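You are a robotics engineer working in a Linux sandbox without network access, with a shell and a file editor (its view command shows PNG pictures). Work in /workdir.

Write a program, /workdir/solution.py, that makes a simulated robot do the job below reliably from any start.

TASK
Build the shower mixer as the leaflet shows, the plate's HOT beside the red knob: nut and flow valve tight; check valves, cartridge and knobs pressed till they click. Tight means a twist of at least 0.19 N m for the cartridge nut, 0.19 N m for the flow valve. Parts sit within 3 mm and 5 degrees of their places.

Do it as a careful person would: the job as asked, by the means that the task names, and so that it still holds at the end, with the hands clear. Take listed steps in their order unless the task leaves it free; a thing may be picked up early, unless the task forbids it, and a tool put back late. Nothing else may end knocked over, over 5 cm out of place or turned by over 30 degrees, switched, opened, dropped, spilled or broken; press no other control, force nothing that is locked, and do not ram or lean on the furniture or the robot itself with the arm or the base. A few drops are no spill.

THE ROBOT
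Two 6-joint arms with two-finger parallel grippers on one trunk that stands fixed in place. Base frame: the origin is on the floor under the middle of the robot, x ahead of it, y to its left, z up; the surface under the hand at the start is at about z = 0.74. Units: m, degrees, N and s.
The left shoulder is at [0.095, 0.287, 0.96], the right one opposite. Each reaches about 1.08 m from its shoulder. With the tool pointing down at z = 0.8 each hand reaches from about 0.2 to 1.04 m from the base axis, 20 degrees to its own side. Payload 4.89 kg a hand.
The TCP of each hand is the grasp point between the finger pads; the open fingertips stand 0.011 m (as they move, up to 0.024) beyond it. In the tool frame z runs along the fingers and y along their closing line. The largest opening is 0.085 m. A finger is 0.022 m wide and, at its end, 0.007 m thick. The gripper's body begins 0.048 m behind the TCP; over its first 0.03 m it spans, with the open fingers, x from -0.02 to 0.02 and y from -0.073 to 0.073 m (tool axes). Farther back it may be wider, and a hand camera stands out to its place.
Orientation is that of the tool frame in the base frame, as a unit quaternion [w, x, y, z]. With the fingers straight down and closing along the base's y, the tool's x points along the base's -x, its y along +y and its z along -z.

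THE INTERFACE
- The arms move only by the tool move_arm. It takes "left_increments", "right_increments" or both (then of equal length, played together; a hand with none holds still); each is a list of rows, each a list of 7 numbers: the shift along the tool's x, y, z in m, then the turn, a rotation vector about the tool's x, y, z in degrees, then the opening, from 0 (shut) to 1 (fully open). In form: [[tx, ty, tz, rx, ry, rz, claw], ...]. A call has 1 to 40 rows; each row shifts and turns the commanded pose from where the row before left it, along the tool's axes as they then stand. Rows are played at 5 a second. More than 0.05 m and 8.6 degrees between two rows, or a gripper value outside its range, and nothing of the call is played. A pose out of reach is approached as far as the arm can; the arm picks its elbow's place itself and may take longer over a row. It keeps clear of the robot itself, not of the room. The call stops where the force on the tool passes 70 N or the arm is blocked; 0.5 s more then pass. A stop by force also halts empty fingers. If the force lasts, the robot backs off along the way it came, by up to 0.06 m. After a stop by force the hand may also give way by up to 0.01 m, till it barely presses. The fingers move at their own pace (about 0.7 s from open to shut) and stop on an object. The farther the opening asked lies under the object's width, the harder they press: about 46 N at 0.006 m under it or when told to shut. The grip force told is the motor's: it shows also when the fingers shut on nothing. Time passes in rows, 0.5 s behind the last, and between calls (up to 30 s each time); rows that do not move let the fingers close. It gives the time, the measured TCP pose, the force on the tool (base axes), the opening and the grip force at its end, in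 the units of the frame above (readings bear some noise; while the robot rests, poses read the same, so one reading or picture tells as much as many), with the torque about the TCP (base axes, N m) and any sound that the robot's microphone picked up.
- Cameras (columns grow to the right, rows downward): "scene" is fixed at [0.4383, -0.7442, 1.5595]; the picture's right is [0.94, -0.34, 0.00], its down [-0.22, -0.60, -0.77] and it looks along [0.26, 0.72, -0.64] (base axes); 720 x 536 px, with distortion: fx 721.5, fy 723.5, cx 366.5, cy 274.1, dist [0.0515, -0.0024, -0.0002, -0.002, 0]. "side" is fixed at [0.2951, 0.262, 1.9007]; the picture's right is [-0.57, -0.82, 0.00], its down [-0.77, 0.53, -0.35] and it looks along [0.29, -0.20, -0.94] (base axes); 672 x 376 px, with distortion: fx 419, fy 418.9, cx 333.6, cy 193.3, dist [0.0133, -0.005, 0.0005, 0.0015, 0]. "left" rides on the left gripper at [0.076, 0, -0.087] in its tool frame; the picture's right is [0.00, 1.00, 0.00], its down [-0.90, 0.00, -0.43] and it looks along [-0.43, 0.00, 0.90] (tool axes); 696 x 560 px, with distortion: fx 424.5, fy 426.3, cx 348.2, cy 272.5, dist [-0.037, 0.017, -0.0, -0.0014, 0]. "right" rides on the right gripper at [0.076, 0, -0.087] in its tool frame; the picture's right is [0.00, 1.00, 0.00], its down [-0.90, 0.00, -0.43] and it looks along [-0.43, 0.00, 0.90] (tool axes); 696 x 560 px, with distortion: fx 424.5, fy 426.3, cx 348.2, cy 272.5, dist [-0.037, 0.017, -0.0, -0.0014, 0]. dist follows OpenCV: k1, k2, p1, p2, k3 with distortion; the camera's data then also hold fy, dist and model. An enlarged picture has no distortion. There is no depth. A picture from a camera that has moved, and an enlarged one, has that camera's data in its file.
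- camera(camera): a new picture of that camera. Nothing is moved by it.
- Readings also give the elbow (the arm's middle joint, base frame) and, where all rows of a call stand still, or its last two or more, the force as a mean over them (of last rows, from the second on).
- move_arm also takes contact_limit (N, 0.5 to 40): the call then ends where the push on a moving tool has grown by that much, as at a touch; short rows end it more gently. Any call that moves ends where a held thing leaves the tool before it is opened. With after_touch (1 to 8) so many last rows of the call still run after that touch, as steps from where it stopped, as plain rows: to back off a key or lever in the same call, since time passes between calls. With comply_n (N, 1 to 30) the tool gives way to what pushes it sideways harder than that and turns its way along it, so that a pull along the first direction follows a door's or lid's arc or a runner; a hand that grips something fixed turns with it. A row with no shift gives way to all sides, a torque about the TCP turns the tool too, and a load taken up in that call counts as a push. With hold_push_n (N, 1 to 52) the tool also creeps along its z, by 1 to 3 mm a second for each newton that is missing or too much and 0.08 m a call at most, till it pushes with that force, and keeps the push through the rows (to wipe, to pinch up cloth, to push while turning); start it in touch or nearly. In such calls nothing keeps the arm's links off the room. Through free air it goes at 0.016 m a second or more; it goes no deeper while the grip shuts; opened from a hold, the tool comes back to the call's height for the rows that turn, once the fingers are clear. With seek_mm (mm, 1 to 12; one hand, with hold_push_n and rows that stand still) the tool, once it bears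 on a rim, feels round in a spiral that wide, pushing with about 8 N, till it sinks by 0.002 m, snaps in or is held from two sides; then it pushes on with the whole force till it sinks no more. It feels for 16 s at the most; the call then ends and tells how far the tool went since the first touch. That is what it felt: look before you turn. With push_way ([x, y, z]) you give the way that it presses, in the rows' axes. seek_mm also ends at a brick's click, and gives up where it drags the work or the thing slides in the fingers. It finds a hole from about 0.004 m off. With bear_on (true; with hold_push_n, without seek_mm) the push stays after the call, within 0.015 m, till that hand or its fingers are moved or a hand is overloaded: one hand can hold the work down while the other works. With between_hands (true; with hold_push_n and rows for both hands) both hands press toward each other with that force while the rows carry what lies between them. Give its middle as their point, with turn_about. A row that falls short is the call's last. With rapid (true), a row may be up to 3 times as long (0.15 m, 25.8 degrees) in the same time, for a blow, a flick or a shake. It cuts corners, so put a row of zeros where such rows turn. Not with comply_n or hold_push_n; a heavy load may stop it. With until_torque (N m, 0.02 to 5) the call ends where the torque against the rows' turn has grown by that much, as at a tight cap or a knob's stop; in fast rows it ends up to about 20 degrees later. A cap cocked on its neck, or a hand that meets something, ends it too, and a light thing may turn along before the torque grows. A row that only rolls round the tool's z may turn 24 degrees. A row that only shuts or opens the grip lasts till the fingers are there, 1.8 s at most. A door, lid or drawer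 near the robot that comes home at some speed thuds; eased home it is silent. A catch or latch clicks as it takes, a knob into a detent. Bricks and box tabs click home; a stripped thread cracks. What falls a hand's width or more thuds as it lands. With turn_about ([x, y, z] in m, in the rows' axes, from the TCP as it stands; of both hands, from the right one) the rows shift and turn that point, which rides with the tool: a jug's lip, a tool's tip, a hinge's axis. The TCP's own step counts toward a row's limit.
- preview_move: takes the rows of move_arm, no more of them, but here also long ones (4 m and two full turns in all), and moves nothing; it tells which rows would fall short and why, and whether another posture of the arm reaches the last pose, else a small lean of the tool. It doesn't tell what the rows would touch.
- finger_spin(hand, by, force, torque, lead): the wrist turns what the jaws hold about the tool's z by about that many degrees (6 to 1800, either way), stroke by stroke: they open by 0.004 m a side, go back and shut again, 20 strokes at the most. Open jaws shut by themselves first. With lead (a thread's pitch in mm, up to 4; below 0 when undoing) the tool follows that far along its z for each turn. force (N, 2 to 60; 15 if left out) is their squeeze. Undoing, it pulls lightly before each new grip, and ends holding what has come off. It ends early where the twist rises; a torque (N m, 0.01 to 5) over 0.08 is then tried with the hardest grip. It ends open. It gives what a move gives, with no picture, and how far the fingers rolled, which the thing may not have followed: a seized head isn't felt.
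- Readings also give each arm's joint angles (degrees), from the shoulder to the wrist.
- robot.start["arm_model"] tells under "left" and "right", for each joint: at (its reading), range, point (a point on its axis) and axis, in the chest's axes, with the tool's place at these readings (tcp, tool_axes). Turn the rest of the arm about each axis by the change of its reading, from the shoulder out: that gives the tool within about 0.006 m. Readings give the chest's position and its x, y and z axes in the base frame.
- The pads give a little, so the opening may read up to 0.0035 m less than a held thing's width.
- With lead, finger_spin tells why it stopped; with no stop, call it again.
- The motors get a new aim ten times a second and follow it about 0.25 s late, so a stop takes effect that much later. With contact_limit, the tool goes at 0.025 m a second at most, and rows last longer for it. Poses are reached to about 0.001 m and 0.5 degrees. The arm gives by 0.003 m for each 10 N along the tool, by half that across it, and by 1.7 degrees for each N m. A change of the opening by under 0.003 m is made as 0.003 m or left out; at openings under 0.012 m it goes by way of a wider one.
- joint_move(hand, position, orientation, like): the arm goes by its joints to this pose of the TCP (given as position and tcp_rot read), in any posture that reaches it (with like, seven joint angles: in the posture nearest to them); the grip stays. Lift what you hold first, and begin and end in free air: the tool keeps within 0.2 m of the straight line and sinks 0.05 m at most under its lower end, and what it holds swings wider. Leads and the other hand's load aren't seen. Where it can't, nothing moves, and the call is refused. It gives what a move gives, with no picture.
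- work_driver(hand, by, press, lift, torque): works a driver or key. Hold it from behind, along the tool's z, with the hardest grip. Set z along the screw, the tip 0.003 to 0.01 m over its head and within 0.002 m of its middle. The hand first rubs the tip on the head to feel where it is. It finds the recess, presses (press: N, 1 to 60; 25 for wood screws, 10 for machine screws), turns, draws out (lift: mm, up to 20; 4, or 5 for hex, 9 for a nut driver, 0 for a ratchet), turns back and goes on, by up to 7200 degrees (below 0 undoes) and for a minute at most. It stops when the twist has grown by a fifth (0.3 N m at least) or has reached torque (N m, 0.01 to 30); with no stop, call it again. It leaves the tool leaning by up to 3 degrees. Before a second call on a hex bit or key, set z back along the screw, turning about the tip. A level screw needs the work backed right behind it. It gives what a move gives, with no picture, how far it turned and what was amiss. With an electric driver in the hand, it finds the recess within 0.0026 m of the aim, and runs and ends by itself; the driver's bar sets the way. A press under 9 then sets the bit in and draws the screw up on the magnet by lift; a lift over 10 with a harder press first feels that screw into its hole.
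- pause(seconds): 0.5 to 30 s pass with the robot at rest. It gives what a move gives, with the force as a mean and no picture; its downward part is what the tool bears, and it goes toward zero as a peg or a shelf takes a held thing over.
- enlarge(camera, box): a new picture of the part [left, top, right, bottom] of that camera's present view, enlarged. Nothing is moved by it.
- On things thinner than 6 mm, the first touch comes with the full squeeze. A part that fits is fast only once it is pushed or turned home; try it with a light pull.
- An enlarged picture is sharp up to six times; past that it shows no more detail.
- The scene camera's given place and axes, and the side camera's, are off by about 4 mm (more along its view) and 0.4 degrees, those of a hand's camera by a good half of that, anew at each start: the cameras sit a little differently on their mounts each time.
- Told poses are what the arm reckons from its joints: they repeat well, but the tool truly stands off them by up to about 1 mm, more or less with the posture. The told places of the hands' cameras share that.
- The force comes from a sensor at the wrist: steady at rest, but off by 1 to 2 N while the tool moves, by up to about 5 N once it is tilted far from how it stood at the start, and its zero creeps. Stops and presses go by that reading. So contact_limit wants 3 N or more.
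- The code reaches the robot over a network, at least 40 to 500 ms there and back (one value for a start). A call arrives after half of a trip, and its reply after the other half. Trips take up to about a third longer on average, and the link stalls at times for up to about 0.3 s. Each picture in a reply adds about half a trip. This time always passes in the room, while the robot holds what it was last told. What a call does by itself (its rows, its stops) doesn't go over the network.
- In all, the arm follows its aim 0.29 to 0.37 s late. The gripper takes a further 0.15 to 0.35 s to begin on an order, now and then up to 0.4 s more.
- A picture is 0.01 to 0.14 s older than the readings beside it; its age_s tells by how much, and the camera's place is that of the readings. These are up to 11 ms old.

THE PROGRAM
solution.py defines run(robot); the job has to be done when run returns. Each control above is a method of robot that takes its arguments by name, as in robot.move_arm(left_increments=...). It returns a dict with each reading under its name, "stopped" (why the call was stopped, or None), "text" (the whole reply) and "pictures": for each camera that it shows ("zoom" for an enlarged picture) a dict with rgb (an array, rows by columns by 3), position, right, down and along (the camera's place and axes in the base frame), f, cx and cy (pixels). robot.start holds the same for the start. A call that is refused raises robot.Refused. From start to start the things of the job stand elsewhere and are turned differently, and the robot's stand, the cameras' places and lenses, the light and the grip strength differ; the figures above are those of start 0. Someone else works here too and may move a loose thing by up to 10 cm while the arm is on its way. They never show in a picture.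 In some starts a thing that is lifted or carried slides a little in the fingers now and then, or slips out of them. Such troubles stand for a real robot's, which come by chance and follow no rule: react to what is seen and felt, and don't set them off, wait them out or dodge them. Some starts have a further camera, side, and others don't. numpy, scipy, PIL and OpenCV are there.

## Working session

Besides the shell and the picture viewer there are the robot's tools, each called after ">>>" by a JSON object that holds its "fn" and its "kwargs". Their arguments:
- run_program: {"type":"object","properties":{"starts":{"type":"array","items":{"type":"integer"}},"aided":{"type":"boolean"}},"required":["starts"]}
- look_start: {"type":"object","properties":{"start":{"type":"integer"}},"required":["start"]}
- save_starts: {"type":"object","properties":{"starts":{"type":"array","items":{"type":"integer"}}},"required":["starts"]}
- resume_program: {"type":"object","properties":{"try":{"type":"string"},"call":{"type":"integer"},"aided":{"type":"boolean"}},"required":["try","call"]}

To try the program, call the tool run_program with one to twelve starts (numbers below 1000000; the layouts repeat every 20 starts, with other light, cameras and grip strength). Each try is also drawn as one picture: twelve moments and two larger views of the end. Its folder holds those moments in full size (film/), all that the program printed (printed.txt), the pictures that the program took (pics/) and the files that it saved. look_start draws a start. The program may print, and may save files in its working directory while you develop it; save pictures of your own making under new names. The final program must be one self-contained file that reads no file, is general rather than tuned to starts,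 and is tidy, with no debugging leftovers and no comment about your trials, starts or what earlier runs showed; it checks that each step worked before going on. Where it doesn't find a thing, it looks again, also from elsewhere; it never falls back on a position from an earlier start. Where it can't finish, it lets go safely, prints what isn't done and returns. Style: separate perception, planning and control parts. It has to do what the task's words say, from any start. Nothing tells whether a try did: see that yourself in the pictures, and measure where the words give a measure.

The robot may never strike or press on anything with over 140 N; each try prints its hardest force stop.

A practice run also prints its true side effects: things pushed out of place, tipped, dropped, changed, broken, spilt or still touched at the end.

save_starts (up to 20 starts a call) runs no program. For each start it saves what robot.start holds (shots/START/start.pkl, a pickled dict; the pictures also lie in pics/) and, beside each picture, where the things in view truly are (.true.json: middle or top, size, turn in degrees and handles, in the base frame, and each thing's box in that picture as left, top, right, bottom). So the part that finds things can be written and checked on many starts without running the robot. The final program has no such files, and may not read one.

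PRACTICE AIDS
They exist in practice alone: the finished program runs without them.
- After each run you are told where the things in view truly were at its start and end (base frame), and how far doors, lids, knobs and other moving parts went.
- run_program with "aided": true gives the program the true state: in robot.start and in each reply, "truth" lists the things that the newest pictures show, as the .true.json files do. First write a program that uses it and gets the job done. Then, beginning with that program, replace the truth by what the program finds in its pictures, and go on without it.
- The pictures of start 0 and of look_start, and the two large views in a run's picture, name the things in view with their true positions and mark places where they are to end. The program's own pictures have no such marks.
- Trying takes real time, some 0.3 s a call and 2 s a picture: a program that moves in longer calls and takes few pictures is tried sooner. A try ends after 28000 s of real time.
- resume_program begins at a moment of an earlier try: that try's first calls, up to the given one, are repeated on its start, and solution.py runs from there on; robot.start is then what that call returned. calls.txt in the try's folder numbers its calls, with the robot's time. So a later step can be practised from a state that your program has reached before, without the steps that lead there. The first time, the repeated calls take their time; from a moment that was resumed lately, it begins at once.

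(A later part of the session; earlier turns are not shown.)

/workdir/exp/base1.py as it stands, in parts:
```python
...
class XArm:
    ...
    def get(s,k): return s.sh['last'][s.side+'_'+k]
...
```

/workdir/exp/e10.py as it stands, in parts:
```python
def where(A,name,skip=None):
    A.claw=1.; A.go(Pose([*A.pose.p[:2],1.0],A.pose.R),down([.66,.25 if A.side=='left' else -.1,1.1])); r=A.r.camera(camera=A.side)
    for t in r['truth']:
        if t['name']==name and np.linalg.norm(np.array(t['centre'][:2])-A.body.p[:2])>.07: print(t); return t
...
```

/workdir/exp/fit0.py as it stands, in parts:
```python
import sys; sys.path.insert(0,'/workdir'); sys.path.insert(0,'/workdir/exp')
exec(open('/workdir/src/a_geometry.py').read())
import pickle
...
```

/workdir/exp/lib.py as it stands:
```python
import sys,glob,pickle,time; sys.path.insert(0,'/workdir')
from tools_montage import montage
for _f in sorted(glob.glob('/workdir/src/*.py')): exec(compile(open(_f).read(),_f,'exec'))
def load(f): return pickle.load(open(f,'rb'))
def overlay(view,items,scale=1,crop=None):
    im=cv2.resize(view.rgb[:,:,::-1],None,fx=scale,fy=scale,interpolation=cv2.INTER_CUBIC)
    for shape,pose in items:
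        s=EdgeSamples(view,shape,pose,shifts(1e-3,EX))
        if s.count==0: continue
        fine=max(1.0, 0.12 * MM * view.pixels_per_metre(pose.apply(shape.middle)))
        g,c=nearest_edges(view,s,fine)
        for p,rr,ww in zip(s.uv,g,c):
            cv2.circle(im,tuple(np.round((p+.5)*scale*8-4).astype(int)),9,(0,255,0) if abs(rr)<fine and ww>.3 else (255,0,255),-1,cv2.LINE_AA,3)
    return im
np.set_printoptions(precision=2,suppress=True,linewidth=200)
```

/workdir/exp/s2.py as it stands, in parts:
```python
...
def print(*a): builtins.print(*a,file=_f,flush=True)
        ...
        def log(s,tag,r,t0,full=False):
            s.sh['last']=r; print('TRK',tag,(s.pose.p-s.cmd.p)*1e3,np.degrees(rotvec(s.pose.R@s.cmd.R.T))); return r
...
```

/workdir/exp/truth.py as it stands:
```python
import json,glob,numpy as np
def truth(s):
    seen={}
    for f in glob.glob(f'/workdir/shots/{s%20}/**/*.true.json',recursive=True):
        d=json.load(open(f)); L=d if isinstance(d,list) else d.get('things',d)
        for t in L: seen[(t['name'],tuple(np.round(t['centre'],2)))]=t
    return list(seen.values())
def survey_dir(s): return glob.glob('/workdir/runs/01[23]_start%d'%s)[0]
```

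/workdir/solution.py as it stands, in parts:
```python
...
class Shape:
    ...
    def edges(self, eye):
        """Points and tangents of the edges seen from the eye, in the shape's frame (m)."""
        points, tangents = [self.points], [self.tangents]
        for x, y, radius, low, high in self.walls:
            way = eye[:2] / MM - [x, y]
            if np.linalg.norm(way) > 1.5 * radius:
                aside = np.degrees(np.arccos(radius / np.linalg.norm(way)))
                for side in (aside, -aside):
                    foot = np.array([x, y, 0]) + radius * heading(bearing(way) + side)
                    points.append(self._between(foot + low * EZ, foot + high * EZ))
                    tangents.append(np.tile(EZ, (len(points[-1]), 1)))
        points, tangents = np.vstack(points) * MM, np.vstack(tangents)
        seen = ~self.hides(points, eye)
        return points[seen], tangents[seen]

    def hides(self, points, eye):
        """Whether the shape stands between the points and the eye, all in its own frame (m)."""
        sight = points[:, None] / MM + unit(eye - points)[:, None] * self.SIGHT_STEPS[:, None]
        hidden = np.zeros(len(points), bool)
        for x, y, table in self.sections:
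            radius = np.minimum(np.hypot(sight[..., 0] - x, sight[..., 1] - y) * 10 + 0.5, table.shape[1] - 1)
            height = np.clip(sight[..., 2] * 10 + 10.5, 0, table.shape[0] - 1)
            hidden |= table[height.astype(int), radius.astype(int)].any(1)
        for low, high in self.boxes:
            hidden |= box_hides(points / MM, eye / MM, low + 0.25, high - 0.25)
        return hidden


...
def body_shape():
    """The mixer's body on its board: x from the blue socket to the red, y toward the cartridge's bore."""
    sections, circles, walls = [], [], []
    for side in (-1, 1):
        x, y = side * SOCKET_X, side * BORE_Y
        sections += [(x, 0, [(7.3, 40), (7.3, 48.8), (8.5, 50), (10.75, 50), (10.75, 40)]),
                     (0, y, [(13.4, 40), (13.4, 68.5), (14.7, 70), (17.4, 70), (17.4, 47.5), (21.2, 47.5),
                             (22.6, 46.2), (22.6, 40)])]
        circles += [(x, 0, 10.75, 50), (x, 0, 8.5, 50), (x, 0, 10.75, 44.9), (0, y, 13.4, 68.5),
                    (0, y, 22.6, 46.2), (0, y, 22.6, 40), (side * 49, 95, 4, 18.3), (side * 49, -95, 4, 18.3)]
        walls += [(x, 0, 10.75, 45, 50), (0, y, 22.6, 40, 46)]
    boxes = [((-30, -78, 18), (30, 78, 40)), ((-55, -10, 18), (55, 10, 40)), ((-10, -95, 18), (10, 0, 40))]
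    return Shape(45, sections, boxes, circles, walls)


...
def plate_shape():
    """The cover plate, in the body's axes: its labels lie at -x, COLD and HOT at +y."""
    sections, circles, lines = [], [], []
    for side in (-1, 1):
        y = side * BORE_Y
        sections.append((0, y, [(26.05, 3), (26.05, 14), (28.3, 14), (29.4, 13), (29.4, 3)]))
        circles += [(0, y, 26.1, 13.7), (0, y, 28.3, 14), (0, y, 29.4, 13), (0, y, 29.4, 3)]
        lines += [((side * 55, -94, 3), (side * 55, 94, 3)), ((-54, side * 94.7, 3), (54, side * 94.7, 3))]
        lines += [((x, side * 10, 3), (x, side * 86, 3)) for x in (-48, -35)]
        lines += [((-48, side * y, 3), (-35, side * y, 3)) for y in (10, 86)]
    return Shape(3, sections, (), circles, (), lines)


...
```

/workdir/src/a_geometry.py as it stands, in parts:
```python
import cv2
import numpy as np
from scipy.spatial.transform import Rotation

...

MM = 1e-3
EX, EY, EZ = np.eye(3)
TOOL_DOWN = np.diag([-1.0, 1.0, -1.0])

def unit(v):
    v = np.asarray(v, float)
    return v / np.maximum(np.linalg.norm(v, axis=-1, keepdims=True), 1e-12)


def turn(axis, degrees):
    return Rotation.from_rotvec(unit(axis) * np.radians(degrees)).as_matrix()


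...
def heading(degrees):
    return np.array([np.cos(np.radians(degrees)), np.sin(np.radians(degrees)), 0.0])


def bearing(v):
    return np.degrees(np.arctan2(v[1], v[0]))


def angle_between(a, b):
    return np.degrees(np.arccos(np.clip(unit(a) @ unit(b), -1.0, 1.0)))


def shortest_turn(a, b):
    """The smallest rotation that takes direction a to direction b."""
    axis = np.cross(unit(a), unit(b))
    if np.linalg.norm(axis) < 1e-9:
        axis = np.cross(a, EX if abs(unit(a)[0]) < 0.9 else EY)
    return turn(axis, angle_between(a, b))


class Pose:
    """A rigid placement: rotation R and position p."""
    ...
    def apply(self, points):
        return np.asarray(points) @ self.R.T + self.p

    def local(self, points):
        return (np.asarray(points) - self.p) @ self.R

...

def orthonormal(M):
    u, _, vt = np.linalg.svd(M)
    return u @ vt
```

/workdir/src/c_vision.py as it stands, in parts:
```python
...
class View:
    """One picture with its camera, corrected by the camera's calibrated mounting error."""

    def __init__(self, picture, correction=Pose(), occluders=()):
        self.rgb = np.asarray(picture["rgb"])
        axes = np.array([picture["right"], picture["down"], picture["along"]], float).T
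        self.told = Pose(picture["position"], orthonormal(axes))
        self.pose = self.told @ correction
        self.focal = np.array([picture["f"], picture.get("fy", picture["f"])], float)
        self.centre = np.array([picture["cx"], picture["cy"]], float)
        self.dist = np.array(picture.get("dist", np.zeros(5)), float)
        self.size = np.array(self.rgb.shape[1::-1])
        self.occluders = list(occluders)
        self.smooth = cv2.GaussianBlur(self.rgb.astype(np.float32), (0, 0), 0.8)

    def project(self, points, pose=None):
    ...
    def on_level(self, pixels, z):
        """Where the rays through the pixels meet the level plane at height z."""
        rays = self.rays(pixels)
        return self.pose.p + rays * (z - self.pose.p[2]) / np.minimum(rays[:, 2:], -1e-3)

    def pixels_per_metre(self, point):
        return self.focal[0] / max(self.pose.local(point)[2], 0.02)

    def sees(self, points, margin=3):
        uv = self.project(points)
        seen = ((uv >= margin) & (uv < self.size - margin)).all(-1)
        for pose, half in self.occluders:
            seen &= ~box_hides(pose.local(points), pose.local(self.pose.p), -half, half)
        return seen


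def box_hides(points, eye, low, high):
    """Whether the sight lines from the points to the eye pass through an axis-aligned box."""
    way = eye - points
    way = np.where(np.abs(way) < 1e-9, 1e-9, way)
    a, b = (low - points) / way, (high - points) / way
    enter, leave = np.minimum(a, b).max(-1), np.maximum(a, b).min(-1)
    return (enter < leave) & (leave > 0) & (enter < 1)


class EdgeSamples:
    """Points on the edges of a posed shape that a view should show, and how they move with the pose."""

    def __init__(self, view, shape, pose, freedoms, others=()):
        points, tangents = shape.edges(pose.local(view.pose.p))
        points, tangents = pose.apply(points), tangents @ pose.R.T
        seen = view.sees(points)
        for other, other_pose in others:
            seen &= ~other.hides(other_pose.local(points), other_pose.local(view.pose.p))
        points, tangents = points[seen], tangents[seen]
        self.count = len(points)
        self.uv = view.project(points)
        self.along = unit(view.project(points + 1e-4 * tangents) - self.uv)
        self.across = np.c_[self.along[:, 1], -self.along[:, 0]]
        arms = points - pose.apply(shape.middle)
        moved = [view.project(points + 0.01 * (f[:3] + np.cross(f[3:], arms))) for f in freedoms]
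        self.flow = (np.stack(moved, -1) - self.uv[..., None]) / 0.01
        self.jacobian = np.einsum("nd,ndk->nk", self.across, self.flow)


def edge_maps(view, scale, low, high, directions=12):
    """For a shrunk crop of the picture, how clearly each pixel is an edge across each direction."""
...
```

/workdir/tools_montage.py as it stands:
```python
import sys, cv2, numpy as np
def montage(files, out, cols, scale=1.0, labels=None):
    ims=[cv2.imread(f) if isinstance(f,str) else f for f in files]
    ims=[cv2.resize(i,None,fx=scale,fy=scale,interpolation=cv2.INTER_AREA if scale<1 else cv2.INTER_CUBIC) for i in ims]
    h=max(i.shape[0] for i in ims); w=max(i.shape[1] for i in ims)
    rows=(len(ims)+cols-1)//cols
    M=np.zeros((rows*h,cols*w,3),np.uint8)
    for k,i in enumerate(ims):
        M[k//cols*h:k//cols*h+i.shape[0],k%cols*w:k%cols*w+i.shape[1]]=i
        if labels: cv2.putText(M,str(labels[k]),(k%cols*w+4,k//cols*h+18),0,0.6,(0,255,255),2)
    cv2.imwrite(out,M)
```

View /workdir/tmp/m.png

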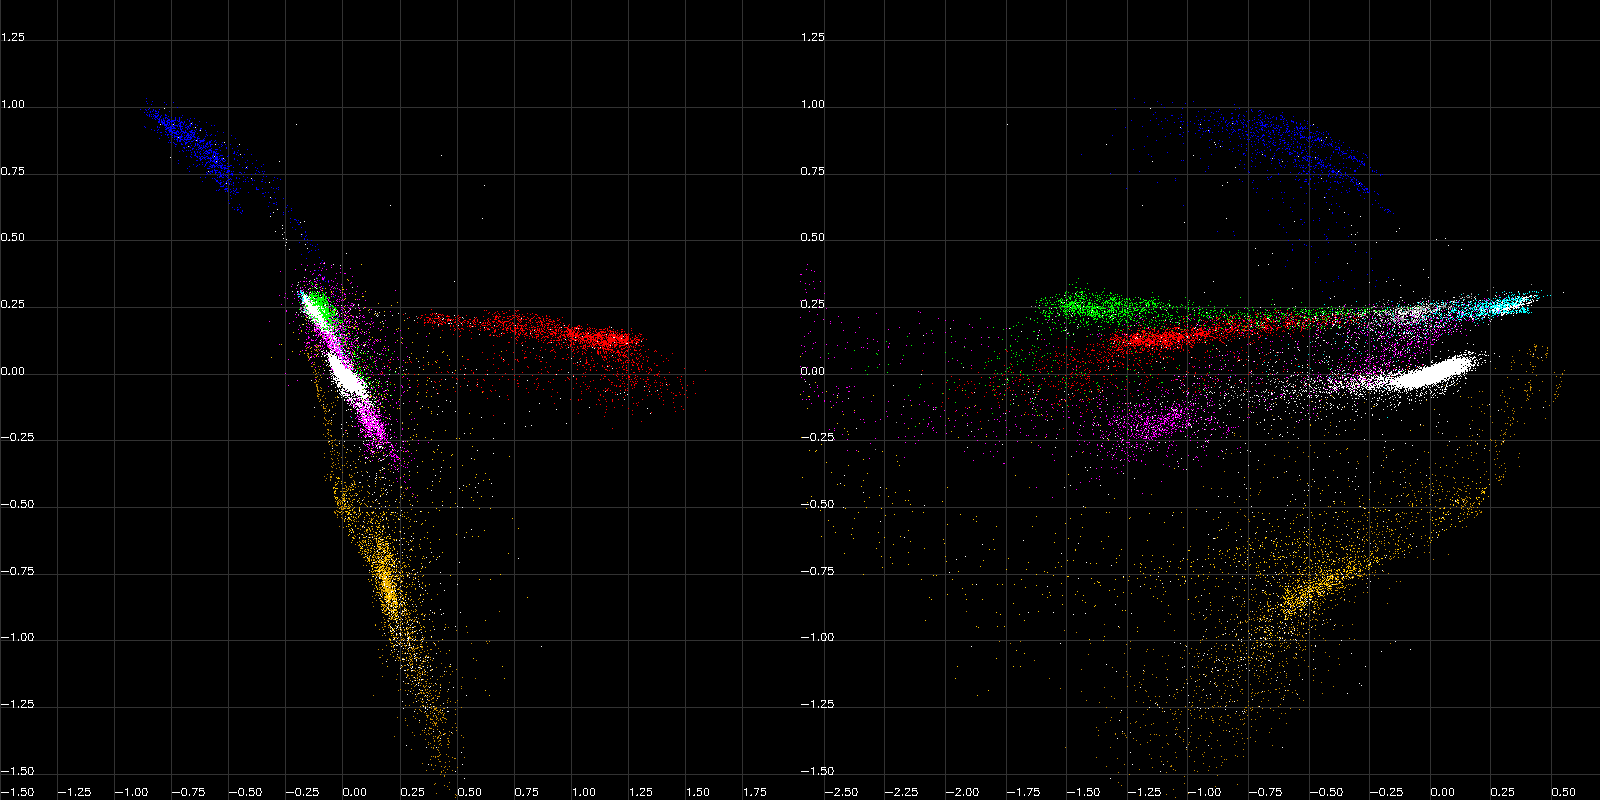

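```bash
cd /workdir; mkdir -p old && cp src/*.py old/; cat > src/b_shapes.py <<'EOF'

# ======================================================================================
# Shapes of the things (sizes in mm; z along a part's axis, from its foot)
# ======================================================================================

WOOD, BRASS, RED, BLUE, PALE, DARK, STEEL, UNPAINTED = range(8)


def between(start, end, spacing, most=10000):
    """Evenly spread points on a line."""
    start, end = np.array(start, float), np.array(end, float)
    count = int(np.clip(np.linalg.norm(end - start) / spacing + 0.5, 1, most))
    return start + ((np.arange(count) + 0.5) / count)[:, None] * (end - start)


def circle(x, y, radius, height, spacing):
    """Evenly spread points on a level circle, and its tangents there."""
    a = np.linspace(0, 2 * np.pi, int(2 * np.pi * radius / spacing) + 1, endpoint=False)
    return np.c_[x + radius * np.cos(a), y + radius * np.sin(a), 0 * a + height], np.c_[-np.sin(a), np.cos(a), 0 * a]


def box_surface(low, high, spacing):
    """Evenly spread points on the faces of an axis-aligned box."""
    steps = [np.linspace(a, b, int(np.ceil((b - a) / spacing)) + 1) for a, b in zip(low, high)]
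    points = np.stack(np.meshgrid(*steps), -1).reshape(-1, 3)
    return points[(np.isclose(points, low) | np.isclose(points, high)).any(1)]


def box_hides(points, eye, low, high):
    """Whether the sight lines from the points to the eye pass through an axis-aligned box."""
    way = eye - points
    way = np.where(np.abs(way) < 1e-9, 1e-9, way)
    a, b = (low - points) / way, (high - points) / way
    enter, leave = np.minimum(a, b).max(-1), np.maximum(a, b).min(-1)
    return (enter < leave) & (leave > 0) & (enter < 1)


class Shape:
    """Turned sections and boxes, with their colours and the circles, cylinder walls and lines that show as edges."""

    EDGE_SPACING = 1.1
    SIGHT_STEPS = np.r_[np.arange(0.6, 8, 0.6), np.arange(8, 90, 2.0)]

    def __init__(self, middle, colour, sections=(), boxes=(), paint=(), circles=(), walls=(), lines=(), grain=1.0):
        self.middle, self.colour, self.walls, self.grain = np.array([0, 0, middle]) * MM, colour, walls, grain * MM
        self.boxes = np.array(boxes, float).reshape(-1, 2, 3)
        self.sections = []
        surface = [box_surface(low, high, grain) for low, high in self.boxes]
        for x, y, outline in sections:
            table = np.zeros((1200, 400), np.uint8)
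            cv2.fillPoly(table, [np.round(np.array(outline) * 10 + [0, 10]).astype(np.int32)], 1)
            self.sections.append((x, y, cv2.erode(table, np.ones((5, 5), np.uint8)) > 0))
            for start, end in zip(outline, outline[1:] + outline[:1]):
                surface += [circle(x, y, r, h, grain)[0] for r, h in [start, *between(start, end, grain)]]
        surface = np.vstack(surface)
        self.surface, self.colours = surface * MM, np.full(len(surface), colour)
        for patch_colour, low, high in paint:
            self.colours[((surface >= low) & (surface <= high)).all(1)] = patch_colour
        self.radius = np.linalg.norm(self.surface - self.middle, axis=1).max()
        edges = [circle(*c, self.EDGE_SPACING) for c in circles] + [self._line(*ends) for ends in lines]
        self.fixed_edges = [tuple(map(np.vstack, zip(*edges)))]

    def _line(self, start, end):
        points = between(start, end, 0.7 * self.EDGE_SPACING, 40)
        return points, np.tile(unit(np.subtract(end, start)), (len(points), 1))

    def edges(self, eye):
        """Points and tangents of the edges seen from the eye, in the shape's frame (m)."""
        edges = list(self.fixed_edges)
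        for x, y, radius, low, high in self.walls:
            way = eye[:2] / MM - [x, y]
            if np.linalg.norm(way) > 1.5 * radius:
                aside = np.degrees(np.arccos(radius / np.linalg.norm(way)))
                for side in (aside, -aside):
                    foot = np.array([x, y, 0]) + radius * heading(bearing(way) + side)
                    edges.append(self._line(foot + low * EZ, foot + high * EZ))
        points, tangents = map(np.vstack, zip(*edges))
        seen = ~self.hides(points * MM, eye)
        return points[seen] * MM, tangents[seen]

    def hides(self, points, eye):
        """Whether the shape stands between the points and the eye, all in its own frame (m)."""
        sight = points[:, None] / MM + unit(eye - points)[:, None] * self.SIGHT_STEPS[:, None]
        hidden = np.zeros(len(points), bool)
        for x, y, table in self.sections:
            radius = np.minimum(np.hypot(sight[..., 0] - x, sight[..., 1] - y) * 10 + 0.5, table.shape[1] - 1)
            height = np.clip(sight[..., 2] * 10 + 10.5, 0, table.shape[0] - 1)
            hidden |= table[height.astype(int), radius.astype(int)].any(1)
        for low, high in self.boxes:
            hidden |= box_hides(points / MM, eye / MM, low + 0.25, high - 0.25)
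        return hidden


class Group:
    """Shapes at fixed poses in one frame, whose edges are fitted as one."""

    def __init__(self, members):
        self.members = members
        self.middle = members[0][1].apply(members[0][0].middle)

    def edges(self, eye):
        edges = []
        for shape, pose in self.members:
            points, tangents = shape.edges(pose.local(eye))
            points, tangents = pose.apply(points), tangents @ pose.R.T
            for other, other_pose in self.members:
                if other_pose is not pose:
                    seen = ~other.hides(other_pose.local(points), other_pose.local(eye))
                    points, tangents = points[seen], tangents[seen]
            edges.append((points, tangents))
        return tuple(map(np.vstack, zip(*edges)))


SOCKET_X, BORE_Y = 17.0, 48.0


def body_shape():
    """The mixer's body on its board: x from the blue socket to the red, y toward the cartridge's bore."""
    sections, circles, walls, paint = [], [], [], [(UNPAINTED, (-60, -110, 0), (60, 110, 19))]
    for side, colour in ((-1, BLUE), (1, RED)):
        x, y = side * SOCKET_X, side * BORE_Y
        sections += [(x, 0, [(7.3, 40), (7.3, 48.8), (8.5, 50), (10.75, 50), (10.75, 40)]),
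                     (0, y, [(13.4, 40), (13.4, 68.5), (14.7, 70), (17.4, 70), (17.4, 47.5), (21.2, 47.5),
                             (22.6, 46.2), (22.6, 40)])]
        circles += [(x, 0, 10.75, 50), (x, 0, 8.5, 50), (x, 0, 10.75, 44.9), (0, y, 13.4, 68.5),
                    (0, y, 22.6, 46.2), (0, y, 22.6, 40), (side * 49, 95, 4, 18.3), (side * 49, -95, 4, 18.3)]
        walls += [(x, 0, 10.75, 45, 50), (0, y, 22.6, 40, 46)]
        paint += [(colour, (x - 11, -11, 45), (x + 11, 11, 51)), (DARK, (-14, y - 14, 39), (14, y + 14, 60)),
                  (colour, (side * 51 - 5, -11, 20), (side * 51 + 5, 11, 41))]
    boxes = [((-57, -103.5, 0), (57, 103.5, 18)), ((-30, -78, 18), (30, 78, 40)), ((-55, -10, 18), (55, 10, 40)),
             ((-10, -95, 18), (10, 0, 40))]
    return Shape(45, BRASS, sections, boxes, paint, circles, walls, grain=1.5)


def plate_shape():
    """The cover plate, in the body's axes: its labels lie at -x, COLD and HOT at +y."""
    sections, circles, lines, paint = [], [], [], []
    for side in (-1, 1):
        y = side * BORE_Y
        sections.append((0, y, [(26.05, 3), (26.05, 14), (28.3, 14), (29.4, 13), (29.4, 3)]))
        circles += [(0, y, 26.1, 13.7), (0, y, 28.3, 14), (0, y, 29.4, 13), (0, y, 29.4, 3)]
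        lines += [((side * 55, -94, 3), (side * 55, 94, 3)), ((-54, side * 94.7, 3), (54, side * 94.7, 3))]
        lines += [((x, side * 10, 3), (x, side * 86, 3)) for x in (-48, -35)]
        lines += [((-48, side * end, 3), (-35, side * end, 3)) for end in (10, 86)]
        paint.append((UNPAINTED, (-30, y - 30, 0), (30, y + 30, 13.5)))
    paint += [(colour, (-48, low, 2), (-35, high, 4)) for colour, low, high in
              ((DARK, -86, -10), (RED, 10, 48), (BLUE, 48, 86))]
    return Shape(3, PALE, sections, [((-55, -95, 0), (55, 95, 3))], paint, circles, (), lines, grain=1.5)


def leaflet_shape():
    """The leaflet's sheet: x out of its face, y along its foot, z up its slope."""
    corners = [(0, -210, 297), (0, -210, 0), (0, 210, 0), (0, 210, 297)]
    return Shape(0, PALE, boxes=[((-1, -210, 0), (0, 210, 297))], lines=list(zip(corners, corners[1:])), grain=4.0)


def turned_shape(colour, outline, circles, walls, paint=(), lines=()):
    """A part turned about z; paint gives the colours within a radius, between two heights."""
    paint = [(patch_colour, (-r, -r, low), (r, r, high)) for patch_colour, r, low, high in paint]
    return Shape(max(h for _, h in outline) / 2, colour, [(0, 0, outline)], (), paint,
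                 [(0, 0, *c) for c in circles], [(0, 0, *w) for w in walls], lines)


def stem(foot):
    return [(r, foot + h) for r, h in ((4.4, 0), (4.4, 5), (4.9, 5), (4.9, 18.8), (3.4, 20), (0, 20))]


def check_valve_shape(colour):
    return turned_shape(
        colour, [(0, 0), (5.7, 0), (6.7, 1), (6.7, 22.2), (5.9, 23), (0, 23)],
        [(5.7, 0), (6.7, 1), (6.7, 4.3), (6.7, 5.7), (6.7, 22.2), (5.9, 23), (4.2, 23.2), (1.5, 23.35)],
        [(6.7, 1, 4), (6.7, 6, 22)], [(UNPAINTED, 4, 22.9, 24)])


def cartridge_shape():
    rings = (1.2, 3.75, 5.25, 7, 14, 15.75, 17.25, 19, 26, 28.25, 29.75, 33.4)
    return turned_shape(
        PALE, [(0, 0), (12, 0), (13, 1.2), (13, 33.4), (12.4, 34), (9, 34), (9, 51), (8, 52)] + stem(52),
        [(12, 0), (9, 34), (9, 51), (8, 52), (4.4, 52), (3.4, 72)] + [(13.03, h) for h in rings],
        [(13.05, 6, 15), (13.05, 18, 27), (9, 35, 51), (4.4, 52.5, 56.5), (4.95, 58, 70)], [(BRASS, 6, 52.2, 73)])


def flow_valve_shape():
    hexagon = []
    for angle in range(0, 360, 60):
        a, b = heading(angle), heading(angle + 60)
        hexagon += [(r * a + h * EZ, r * b + h * EZ) for r, h in ((20, 24), (20, 34.8), (18.8, 36))]
        hexagon.append((20 * a + 24 * EZ, 20 * a + 34.8 * EZ))
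    return turned_shape(
        BRASS, [(0, 0), (11.2, 0), (12.2, 1), (12.2, 11), (12.9, 11), (12.9, 24), (17.3, 24), (17.3, 35), (16.3, 36),
                (9, 36), (9, 45), (8, 46)] + stem(46),
        [(11.2, 0), (12.2, 1), (12.2, 2.95), (12.2, 5.05), (12.4, 11), (9, 36), (9, 45), (8, 46), (4.4, 46), (3.4, 66)],
        [(12.2, 5.5, 11), (12.9, 12, 24), (9, 36, 45), (4.4, 46.5, 50.5), (4.95, 52, 64)], (), hexagon)


def nut_shape():
    return turned_shape(
        BRASS, [(18, 0), (22, 0), (22.5, 0.5), (22.5, 20.75), (21.3, 22), (9.7, 22), (9.7, 20), (0, 20), (0, 19),
                (18, 19)],
        [(22.3, 0.5), (18, 0), (22.5, 20.75), (21.3, 22), (9.7, 21.7)], [(22.45, 2, 19)], [(DARK, 9.7, 18, 20.1)])


def sleeve_shape():
    return turned_shape(
        STEEL, [(23.2, 0), (28, 0), (28, 33.5), (25.65, 34), (25.65, 57), (24.7, 58), (23.2, 58)],
        [(28, 0.2), (28, 33.55), (25.65, 34.1), (25.65, 57), (24.7, 58), (23.2, 57.7), (23.2, 0.2)],
        [(28, 2, 33), (25.65, 35, 57)])


def knob_shape(colour):
    return turned_shape(
        colour, [(0, 0), (22, 0), (22, 7.6), (21.4, 7.6), (21.4, 32.1), (19.85, 33.65), (0, 33.65)],
        [(22, 0), (22, 7.6), (21.4, 32.1), (19.85, 33.65), (16.1, 34), (14.5, 34)], [(22, 0, 7.6), (22, 10, 30)])


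BODY, LEAFLET = body_shape(), leaflet_shape()
EOF
python3 - <<'EOF'
import re
p='/workdir/src/c_vision.py'; s=open(p).read()
a=s.index('def box_hides'); b=s.index('class EdgeSamples')
s=s[:a]+s[b:]
open(p,'w').write(s)
EOF
cat > src/d_finding.py <<'EOF'

# ======================================================================================
# Perception: finding things by their colours and outlines
# ======================================================================================


def ramp(value, start, end):
    return np.clip((value - start) / (end - start), 0, 1)


def tints(rgb):
    """Redness, blueness and brightness, on a logarithmic scale."""
    red, green, blue = np.moveaxis(np.log(rgb + 6), -1, 0)
    return np.stack([red - green, blue - green, green], -1)


def colour_maps(rgb, table_tint):
    """How well each pixel matches each colour, judged against the table top's tint in that camera."""
    redness, blueness, light = np.moveaxis(tints(rgb) - table_tint, -1, 0)
    red = ramp(redness + 0.6 * np.minimum(blueness, 0), 0.25, 0.45)
    blue = ramp(blueness - redness, 0.65, 0.95)
    brass = ramp(0.2 * light - blueness, 0.17, 0.33) * (1 - red)
    plain = 1 - np.max([red, blue, brass], 0)
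    dark = ramp(light, -0.7, -1.15) * plain
    pale = ramp(blueness, 0.08, 0.18) * (plain - dark)
    wood = (plain - dark - pale) * ramp(light, -0.75, -0.4)
    return np.stack([wood, brass, red, blue, pale, dark, plain - wood], -1)


class Outlook:
    """What a shape shows from one direction: coloured points, points just around it, and edges."""

    DIRECTIONS = unit(Rotation.create_group("I").apply(unit([[0.1, 0.05, 1], [0.38, 0.08, 1], [0.2, 0.33, 1]])[k]))\
        if False else None
EOF
sed -n 1,60p src/c_vision.py | head -5
```

```text
# ======================================================================================
# Perception: pictures and the fitting of shapes to their edges
# ======================================================================================
```

```bash
cd /workdir; python3 - <<'EOF'
p='/workdir/src/a_geometry.py'; s=open(p).read()
s=s.replace("import cv2\n","import functools\n\nimport cv2\n",1)
s=s.replace('''def turn(axis, degrees):
    return Rotation.from_rotvec(unit(axis) * np.radians(degrees)).as_matrix()''','''def turn(axis, degrees):
    return Rotation.from_rotvec(np.multiply.outer(np.radians(degrees), unit(axis))).as_matrix()''')
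s=s.replace('''def orthonormal(M):''','''def ramp(value, start, end):
    return np.clip((value - start) / (end - start), 0, 1)


def orthonormal(M):''')
open(p,'w').write(s)
p='/workdir/src/c_vision.py'; s=open(p).read()
s=s.replace('''    def __init__(self, picture, correction=Pose(), occluders=()):''','''    def __init__(self, picture, correction=Pose(), occluders=(), table_tint=None):''')
s=s.replace('''        self.occluders = list(occluders)
''','''        self.occluders, self.table_tint = list(occluders), table_tint
''')
s=s.replace('''    def sees(self, points, margin=3):
        uv = self.project(points)
        seen = ((uv >= margin) & (uv < self.size - margin)).all(-1)
        for pose, half in self.occluders:
            seen &= ~box_hides(pose.local(points), pose.local(self.pose.p), -half, half)
''','''    def sees(self, points, margin=3):
        uv = self.project(points)
        seen = ((uv >= margin) & (uv < self.size - margin)).all(-1)
        for pose, low, high in self.occluders:
            seen &= ~box_hides(pose.local(points), pose.local(self.pose.p), low, high)
''')
s='\n'+s.lstrip('\n')
open(p,'w').write(s)
EOF
cat > src/d_finding.py <<'EOF'

# ======================================================================================
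# Perception: finding things by their colours and outlines
# ======================================================================================


def tints(rgb):
    """Redness, blueness and brightness, on a logarithmic scale."""
    red, green, blue = np.moveaxis(np.log(rgb + 6), -1, 0)
    return np.stack([red - green, blue - green, green], -1)


def colour_maps(rgb, table_tint):
    """How well each pixel matches each colour, judged against the table top's tint in that camera."""
    redness, blueness, light = np.moveaxis(tints(rgb) - table_tint, -1, 0)
    red = ramp(redness + 0.6 * np.minimum(blueness, 0), 0.25, 0.45)
    blue = ramp(blueness - redness, 0.65, 0.95)
    brass = ramp(0.2 * light - blueness, 0.17, 0.33) * (1 - red)
    plain = 1 - np.max([red, blue, brass], 0)
    dark = ramp(light, -0.7, -1.15) * plain
    pale = ramp(blueness, 0.08, 0.18) * (plain - dark)
    wood = (plain - dark - pale) * ramp(light, -0.75, -0.4)
    return np.stack([wood, brass, red, blue, pale, dark, plain - wood], -1)


def spread_directions(count):
    z = 1 - (2 * np.arange(count) + 1) / count
    a = np.arange(count) * np.pi * (3 - np.sqrt(5))
    return np.c_[np.sqrt(1 - z * z) * np.cos(a), np.sqrt(1 - z * z) * np.sin(a), z]


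OUTLOOKS = spread_directions(160)
INSIDE, AROUND, EDGE = slice(0, 70), slice(70, 105), slice(105, 195)


@functools.lru_cache(None)
def outlook(shape, index):
    """What a shape shows from one direction: points inside it, around it and on its edges, colours, tangents."""
    random = np.random.default_rng(index)
    points = shape.surface - shape.middle
    axes = shortest_turn(EZ, OUTLOOKS[index])
    cell = 1.2 * shape.grain
    flat, depth = points @ axes[:, :2], points @ axes[:, 2]
    corner = flat.min(0) - 8 * cell
    cells = tuple(((flat - corner) / cell).astype(int).T)
    front = np.full(np.max(cells, 1) + 9, -1.0, np.float32)
    np.maximum.at(front, cells, depth)
    filled = ndimage.binary_fill_holes(ndimage.binary_closing(front > -1))
    seen = (depth > ndimage.maximum_filter(front, 2)[cells] - 2 * cell) & (shape.colours != UNPAINTED)
    seen = np.flatnonzero(seen) if seen.any() else np.flatnonzero(shape.colours != UNPAINTED)
    weight = np.abs(np.gradient(depth * 0 + np.arange(len(depth))))[seen] * 0 + 1
    crowd = np.zeros(front.shape)
    np.add.at(crowd, (cells[0][seen], cells[1][seen]), 1)
    weight = np.bincount(shape.colours[seen])[shape.colours[seen]] ** -0.5 / crowd[cells][seen]
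    inside = random.choice(seen, INSIDE.stop, p=weight / weight.sum())
    gap, nearest = ndimage.distance_transform_edt(front == -1, return_indices=True)
    ring = np.argwhere(~filled & (gap > 1.5) & (gap < 3.5))
    ring = ring[random.choice(len(ring), AROUND.stop - AROUND.start)]
    around = np.c_[corner + (ring + 0.5) * cell, front[tuple(nearest[:, ring[:, 0], ring[:, 1]])]] @ axes.T
    edges, tangents = shape.edges(shape.middle + 0.4 * OUTLOOKS[index])
    if len(edges) == 0:
        edges, tangents = shape.middle[None], EZ[None]
    chosen = np.linspace(0, len(edges) - 1, EDGE.stop - EDGE.start).astype(int)
    return np.vstack([points[inside], around, edges[chosen] - shape.middle]), shape.colours[inside], tangents[chosen]


class Evidence:
    """A view's colours and edges at about a pixel a millimetre, without what the hand or known things cover."""

    COLOURS, DIRECTIONS = 7, 12

    def __init__(self, view):
        self.view = view
        scale = min(1.0, 1300 / view.pixels_per_metre(view.on_level(view.size / 2, TABLE)[0]))
        edges, self.scale = edge_maps(view, scale, np.zeros(2, int), view.size, self.DIRECTIONS)
        small = cv2.resize(view.smooth, edges.shape[1::-1], interpolation=cv2.INTER_AREA)
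        self.maps = (255 * np.dstack([colour_maps(small, view.table_tint), edges])).astype(np.uint8)
        self.open = np.zeros(self.maps.shape[:2], np.uint8)
        self.open[1:-1, 1:-1] = 1
        for pose, low, high in view.occluders:
            self._cover(self.open, pose.apply(box_surface(low, high, 0.01)))
        self.free = self.open.copy()

    def _cover(self, mask, points):
        points = points[self.view.pose.local(points)[:, 2] > 0.01]
        if len(points) > 2:
            outline = cv2.convexHull(np.clip(self.view.project(points) * self.scale, -9000, 9000).astype(np.int32))
            cv2.fillConvexPoly(mask, outline, 0)
            cv2.polylines(mask, [outline], True, 0, 4)

    def without(self, things):
        """Leaves out what the things, each a shape and its pose, cover."""
        self.free = self.open.copy()
        for shape, pose in things:
            self._cover(self.free, pose.apply(shape.hull))
        return self

    def cells(self, points):
        at = (self.view.project(points) + 0.5) * self.scale
        return tuple(np.clip(at[..., 1 - k], 0, self.free.shape[k] - 1).astype(int) for k in (0, 1))

    def colour_at(self, points, colour):
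        cells = self.cells(points)
        return self.maps[(*cells, colour)] / 255 * self.free[cells]

    def seeds(self, colour, count, random):
        """Pixels drawn from where the view shows a colour."""
        rows, columns = np.nonzero((self.maps[..., colour] > 150) & (self.free > 0))
        chosen = random.choice(len(rows), count) if len(rows) > 10 else np.zeros(0, int)
        return (np.c_[columns[chosen], rows[chosen]] + 0.5) / self.scale - 0.5

    def match(self, shape, middles, rotations):
        """For many poses of a shape: how well the view bears each out, and the share of it that is in sight."""
        camera = self.view.pose
        eyes = np.einsum("nji,nj->ni", rotations, camera.p - middles)
        used, which = np.unique((eyes @ OUTLOOKS.T).argmax(1), return_inverse=True)
        points, colours, tangents = (np.array(a)[which] for a in zip(*(outlook(shape, k) for k in used)))
        points = points @ rotations.transpose(0, 2, 1) + middles[:, None]
        at, along = camera.local(points[:, EDGE]), tangents @ (camera.R.T @ rotations).transpose(0, 2, 1)
        along = along[..., :2] * at[..., 2:] - at[..., :2] * along[..., 2:]
        across = np.round(np.arctan2(-along[..., 0], along[..., 1]) / np.pi * self.DIRECTIONS).astype(int)
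        channels = np.hstack([colours, np.full((len(middles), AROUND.stop - AROUND.start), shape.colour),
                              self.COLOURS + across % self.DIRECTIONS])
        cells = self.cells(points)
        values, free = self.maps[(*cells, channels)] / 255, self.free[cells]
        inside, around, edge = ((values * free)[:, part].sum(1) / (free[:, part].sum(1) + 3)
                                for part in (INSIDE, AROUND, EDGE))
        share = free.mean(1)
        return (0.5 * inside - 0.4 * around + edge) * np.sqrt(np.minimum(share / 0.85, 1)), share


def search(evidence, shape, tilts, allowed, keep=6):
    """The best distinct poses of a shape that rests on the table at one of the tilts, as (score, pose)."""
    random = np.random.default_rng(0)
    stances = turn(EY, np.array(tilts, float))
    levels = TABLE - ((shape.surface - shape.middle) @ stances[:, 2].T).min(0)

    def scores(xy, yaw, stance):
        middles = np.c_[xy, levels[stance]]
        return np.where(allowed(middles), evidence.match(shape, middles, turn(EZ, yaw) @ stances[stance])[0], -1)

    pixels = evidence.seeds(shape.colour, 30000, random)
    if len(pixels) == 0:
        return []
    stance = random.integers(len(tilts), size=len(pixels))
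    seeds = evidence.view.on_level(pixels, levels[stance][:, None])
    seeds[:, :2] += random.normal(0, 0.3 * shape.radius, (len(seeds), 2))
    chosen = np.flatnonzero(allowed(seeds))[:1200 * len(tilts)]
    if len(chosen) == 0:
        return []
    xy, stance, yaw = seeds[chosen, :2], stance[chosen], random.uniform(0, 360, len(chosen))
    score = scores(xy, yaw, stance)
    rank, counts = np.zeros(len(xy)), {}
    for k in np.argsort(-score):
        group = (*np.round(xy[k] / (2 * shape.radius)), stance[k], yaw[k] // 120)
        rank[k] = counts[group] = counts.get(group, 0) + 1
    chosen = np.argsort(0.05 * rank - score)[:48]
    for step in np.geomspace(0.25 * shape.radius, 0.5 * MM, 12):
        xy, yaw, stance = (np.repeat(a[chosen], 12, 0) for a in (xy, yaw, stance))
        change = random.normal(0, step, (len(xy), 3)) * (np.arange(len(xy)) % 12 > 0)[:, None]
        xy, yaw = xy + change[:, :2], yaw + np.degrees(1.5 * change[:, 2] / shape.radius)
        score = scores(xy, yaw, stance)
        chosen = np.arange(0, len(xy), 12) + score.reshape(-1, 12).argmax(1)
        chosen = chosen[np.argsort(-score[chosen])][:max(16, int(0.88 * len(chosen)))]
    found = []
    for k in chosen:
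        pose = Pose([*xy[k], levels[stance[k]]], turn(EZ, yaw[k]) @ stances[stance[k]]) @ Pose(-shape.middle)
        if not any(alike(shape, pose, other) for _, other in found):
            found.append((score[k], pose))
    return found[:keep]


def middle_gap(shape, a, b):
    return np.linalg.norm(a.apply(shape.middle) - b.apply(shape.middle))


def alike(shape, a, b):
    return middle_gap(shape, a, b) < 0.4 * shape.radius and angle_between(a.axis, b.axis) < 25
EOF
python3 - <<'EOF'
p='/workdir/src/a_geometry.py'; s=open(p).read()
s=s.replace("from scipy.spatial.transform import Rotation","from scipy import ndimage, optimize\nfrom scipy.spatial import ConvexHull\nfrom scipy.spatial.transform import Rotation")
s=s.replace("MM = 1e-3\n","MM = 1e-3\nTABLE = 0.74\n")
open(p,'w').write(s)
p='/workdir/src/b_shapes.py'; s=open(p).read()
s=s.replace('''        self.radius = np.linalg.norm(self.surface - self.middle, axis=1).max()
''','''        self.hull = self.surface[ConvexHull(surface).vertices]
        self.radius = np.linalg.norm(self.hull - self.middle, axis=1).max()
''')
open(p,'w').write(s)
p='/workdir/src/d_finding.py'; s=open(p).read()
s=s.replace("    weight = np.abs(np.gradient(depth * 0 + np.arange(len(depth))))[seen] * 0 + 1\n","")
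s=s.replace("((shape.surface - shape.middle) @ stances[:, 2].T)","((shape.hull - shape.middle) @ stances[:, 2].T)")
open(p,'w').write(s)
EOF
cat > src/e_hand.py <<'EOF'
def fingertip(width):
    """How far the fingertips stand beyond the TCP at an opening."""
    return np.interp(width / MM, [0, 14, 30, 45, 56, 70, 85], [24.3, 24.6, 23.6, 21.9, 19.9, 16.3, 11.2]) * MM


def finger_boxes(width):
    """Boxes in the tool frame around the pads, the fingers and their knuckles."""
    half, tip = width / 2 / MM, fingertip(width) / MM
    one = np.array([((-11, half, tip - 37.5), (11, half + 7.5, tip)),
                    ((-11, half, tip - 37.5), (11, half + 13, tip - 6)),
                    ((-14, half + 4, tip - 45), (14, half + 22, tip - 28)),
                    ((-20, half + 4, tip - 80), (20, half + 32, tip - 40))]) * MM
    return np.vstack([one, np.sort(one * [1, -1, 1], 1)])
EOF
cd exp; cat > f1.py <<'EOF'
from lib import *
from truth import *
MOUNT=Pose([.076,0,-.087],orthonormal(np.array([[0,1,0],[-.9,0,-.43],[-.43,0,.9]]).T))
def views(s):
    V=[]
    for k in range(6):
        pic=load(survey_dir(s)+f'/sv{k}.pkl'); T=Pose(*pic['tool'])
        V.append(View(pic,occluders=[(T,lo-.001,hi+.001) for lo,hi in finger_boxes(pic['width'])]))
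    g=np.array([[x,y,.74] for x in np.arange(.42,.9,.01) for y in np.arange(-.5,.5,.01)])
    for grp in (V[:2],V[2:]):
        t=np.median(np.vstack([tints(v.smooth[tuple(v.project(g[v.sees(g)]).astype(int).T[::-1])]) for v in grp]),0)
        for v in grp: v.table_tint=t
    return V
if __name__=='__main__':
    ims=[]
    pal=np.array([[90,140,180],[0,220,255],[0,0,255],[255,0,0],[255,255,255],[0,0,0],[0,0,0]],float)
    for s in (3,6,4):
        V=views(s)
        for k in (0,2,4):
            t=time.time(); e=Evidence(V[k]); print(time.time()-t,e.maps.shape)
            m=e.maps[...,:7]/255; im=m@pal+((1-m[...,:6].sum(-1))[...,None]*[255,0,255]); im[e.open==0]=.5*im[e.open==0]+[0,100,0]
            ims.append(im.clip(0,255).astype(np.uint8))
    montage(ims,'/workdir/tmp/m.png',3,.8)
EOF
python3 f1.py
```

```text
0.15134191513061523 (560, 696, 19)
0.09926080703735352 (560, 696, 19)
0.08680176734924316 (560, 696, 19)
0.08296442031860352 (560, 696, 19)
0.07502317428588867 (560, 696, 19)
0.10177874565124512 (560, 696, 19)
0.08229756355285645 (560, 696, 19)
0.08275341987609863 (560, 696, 19)
0.07774186134338379 (560, 696, 19)
```

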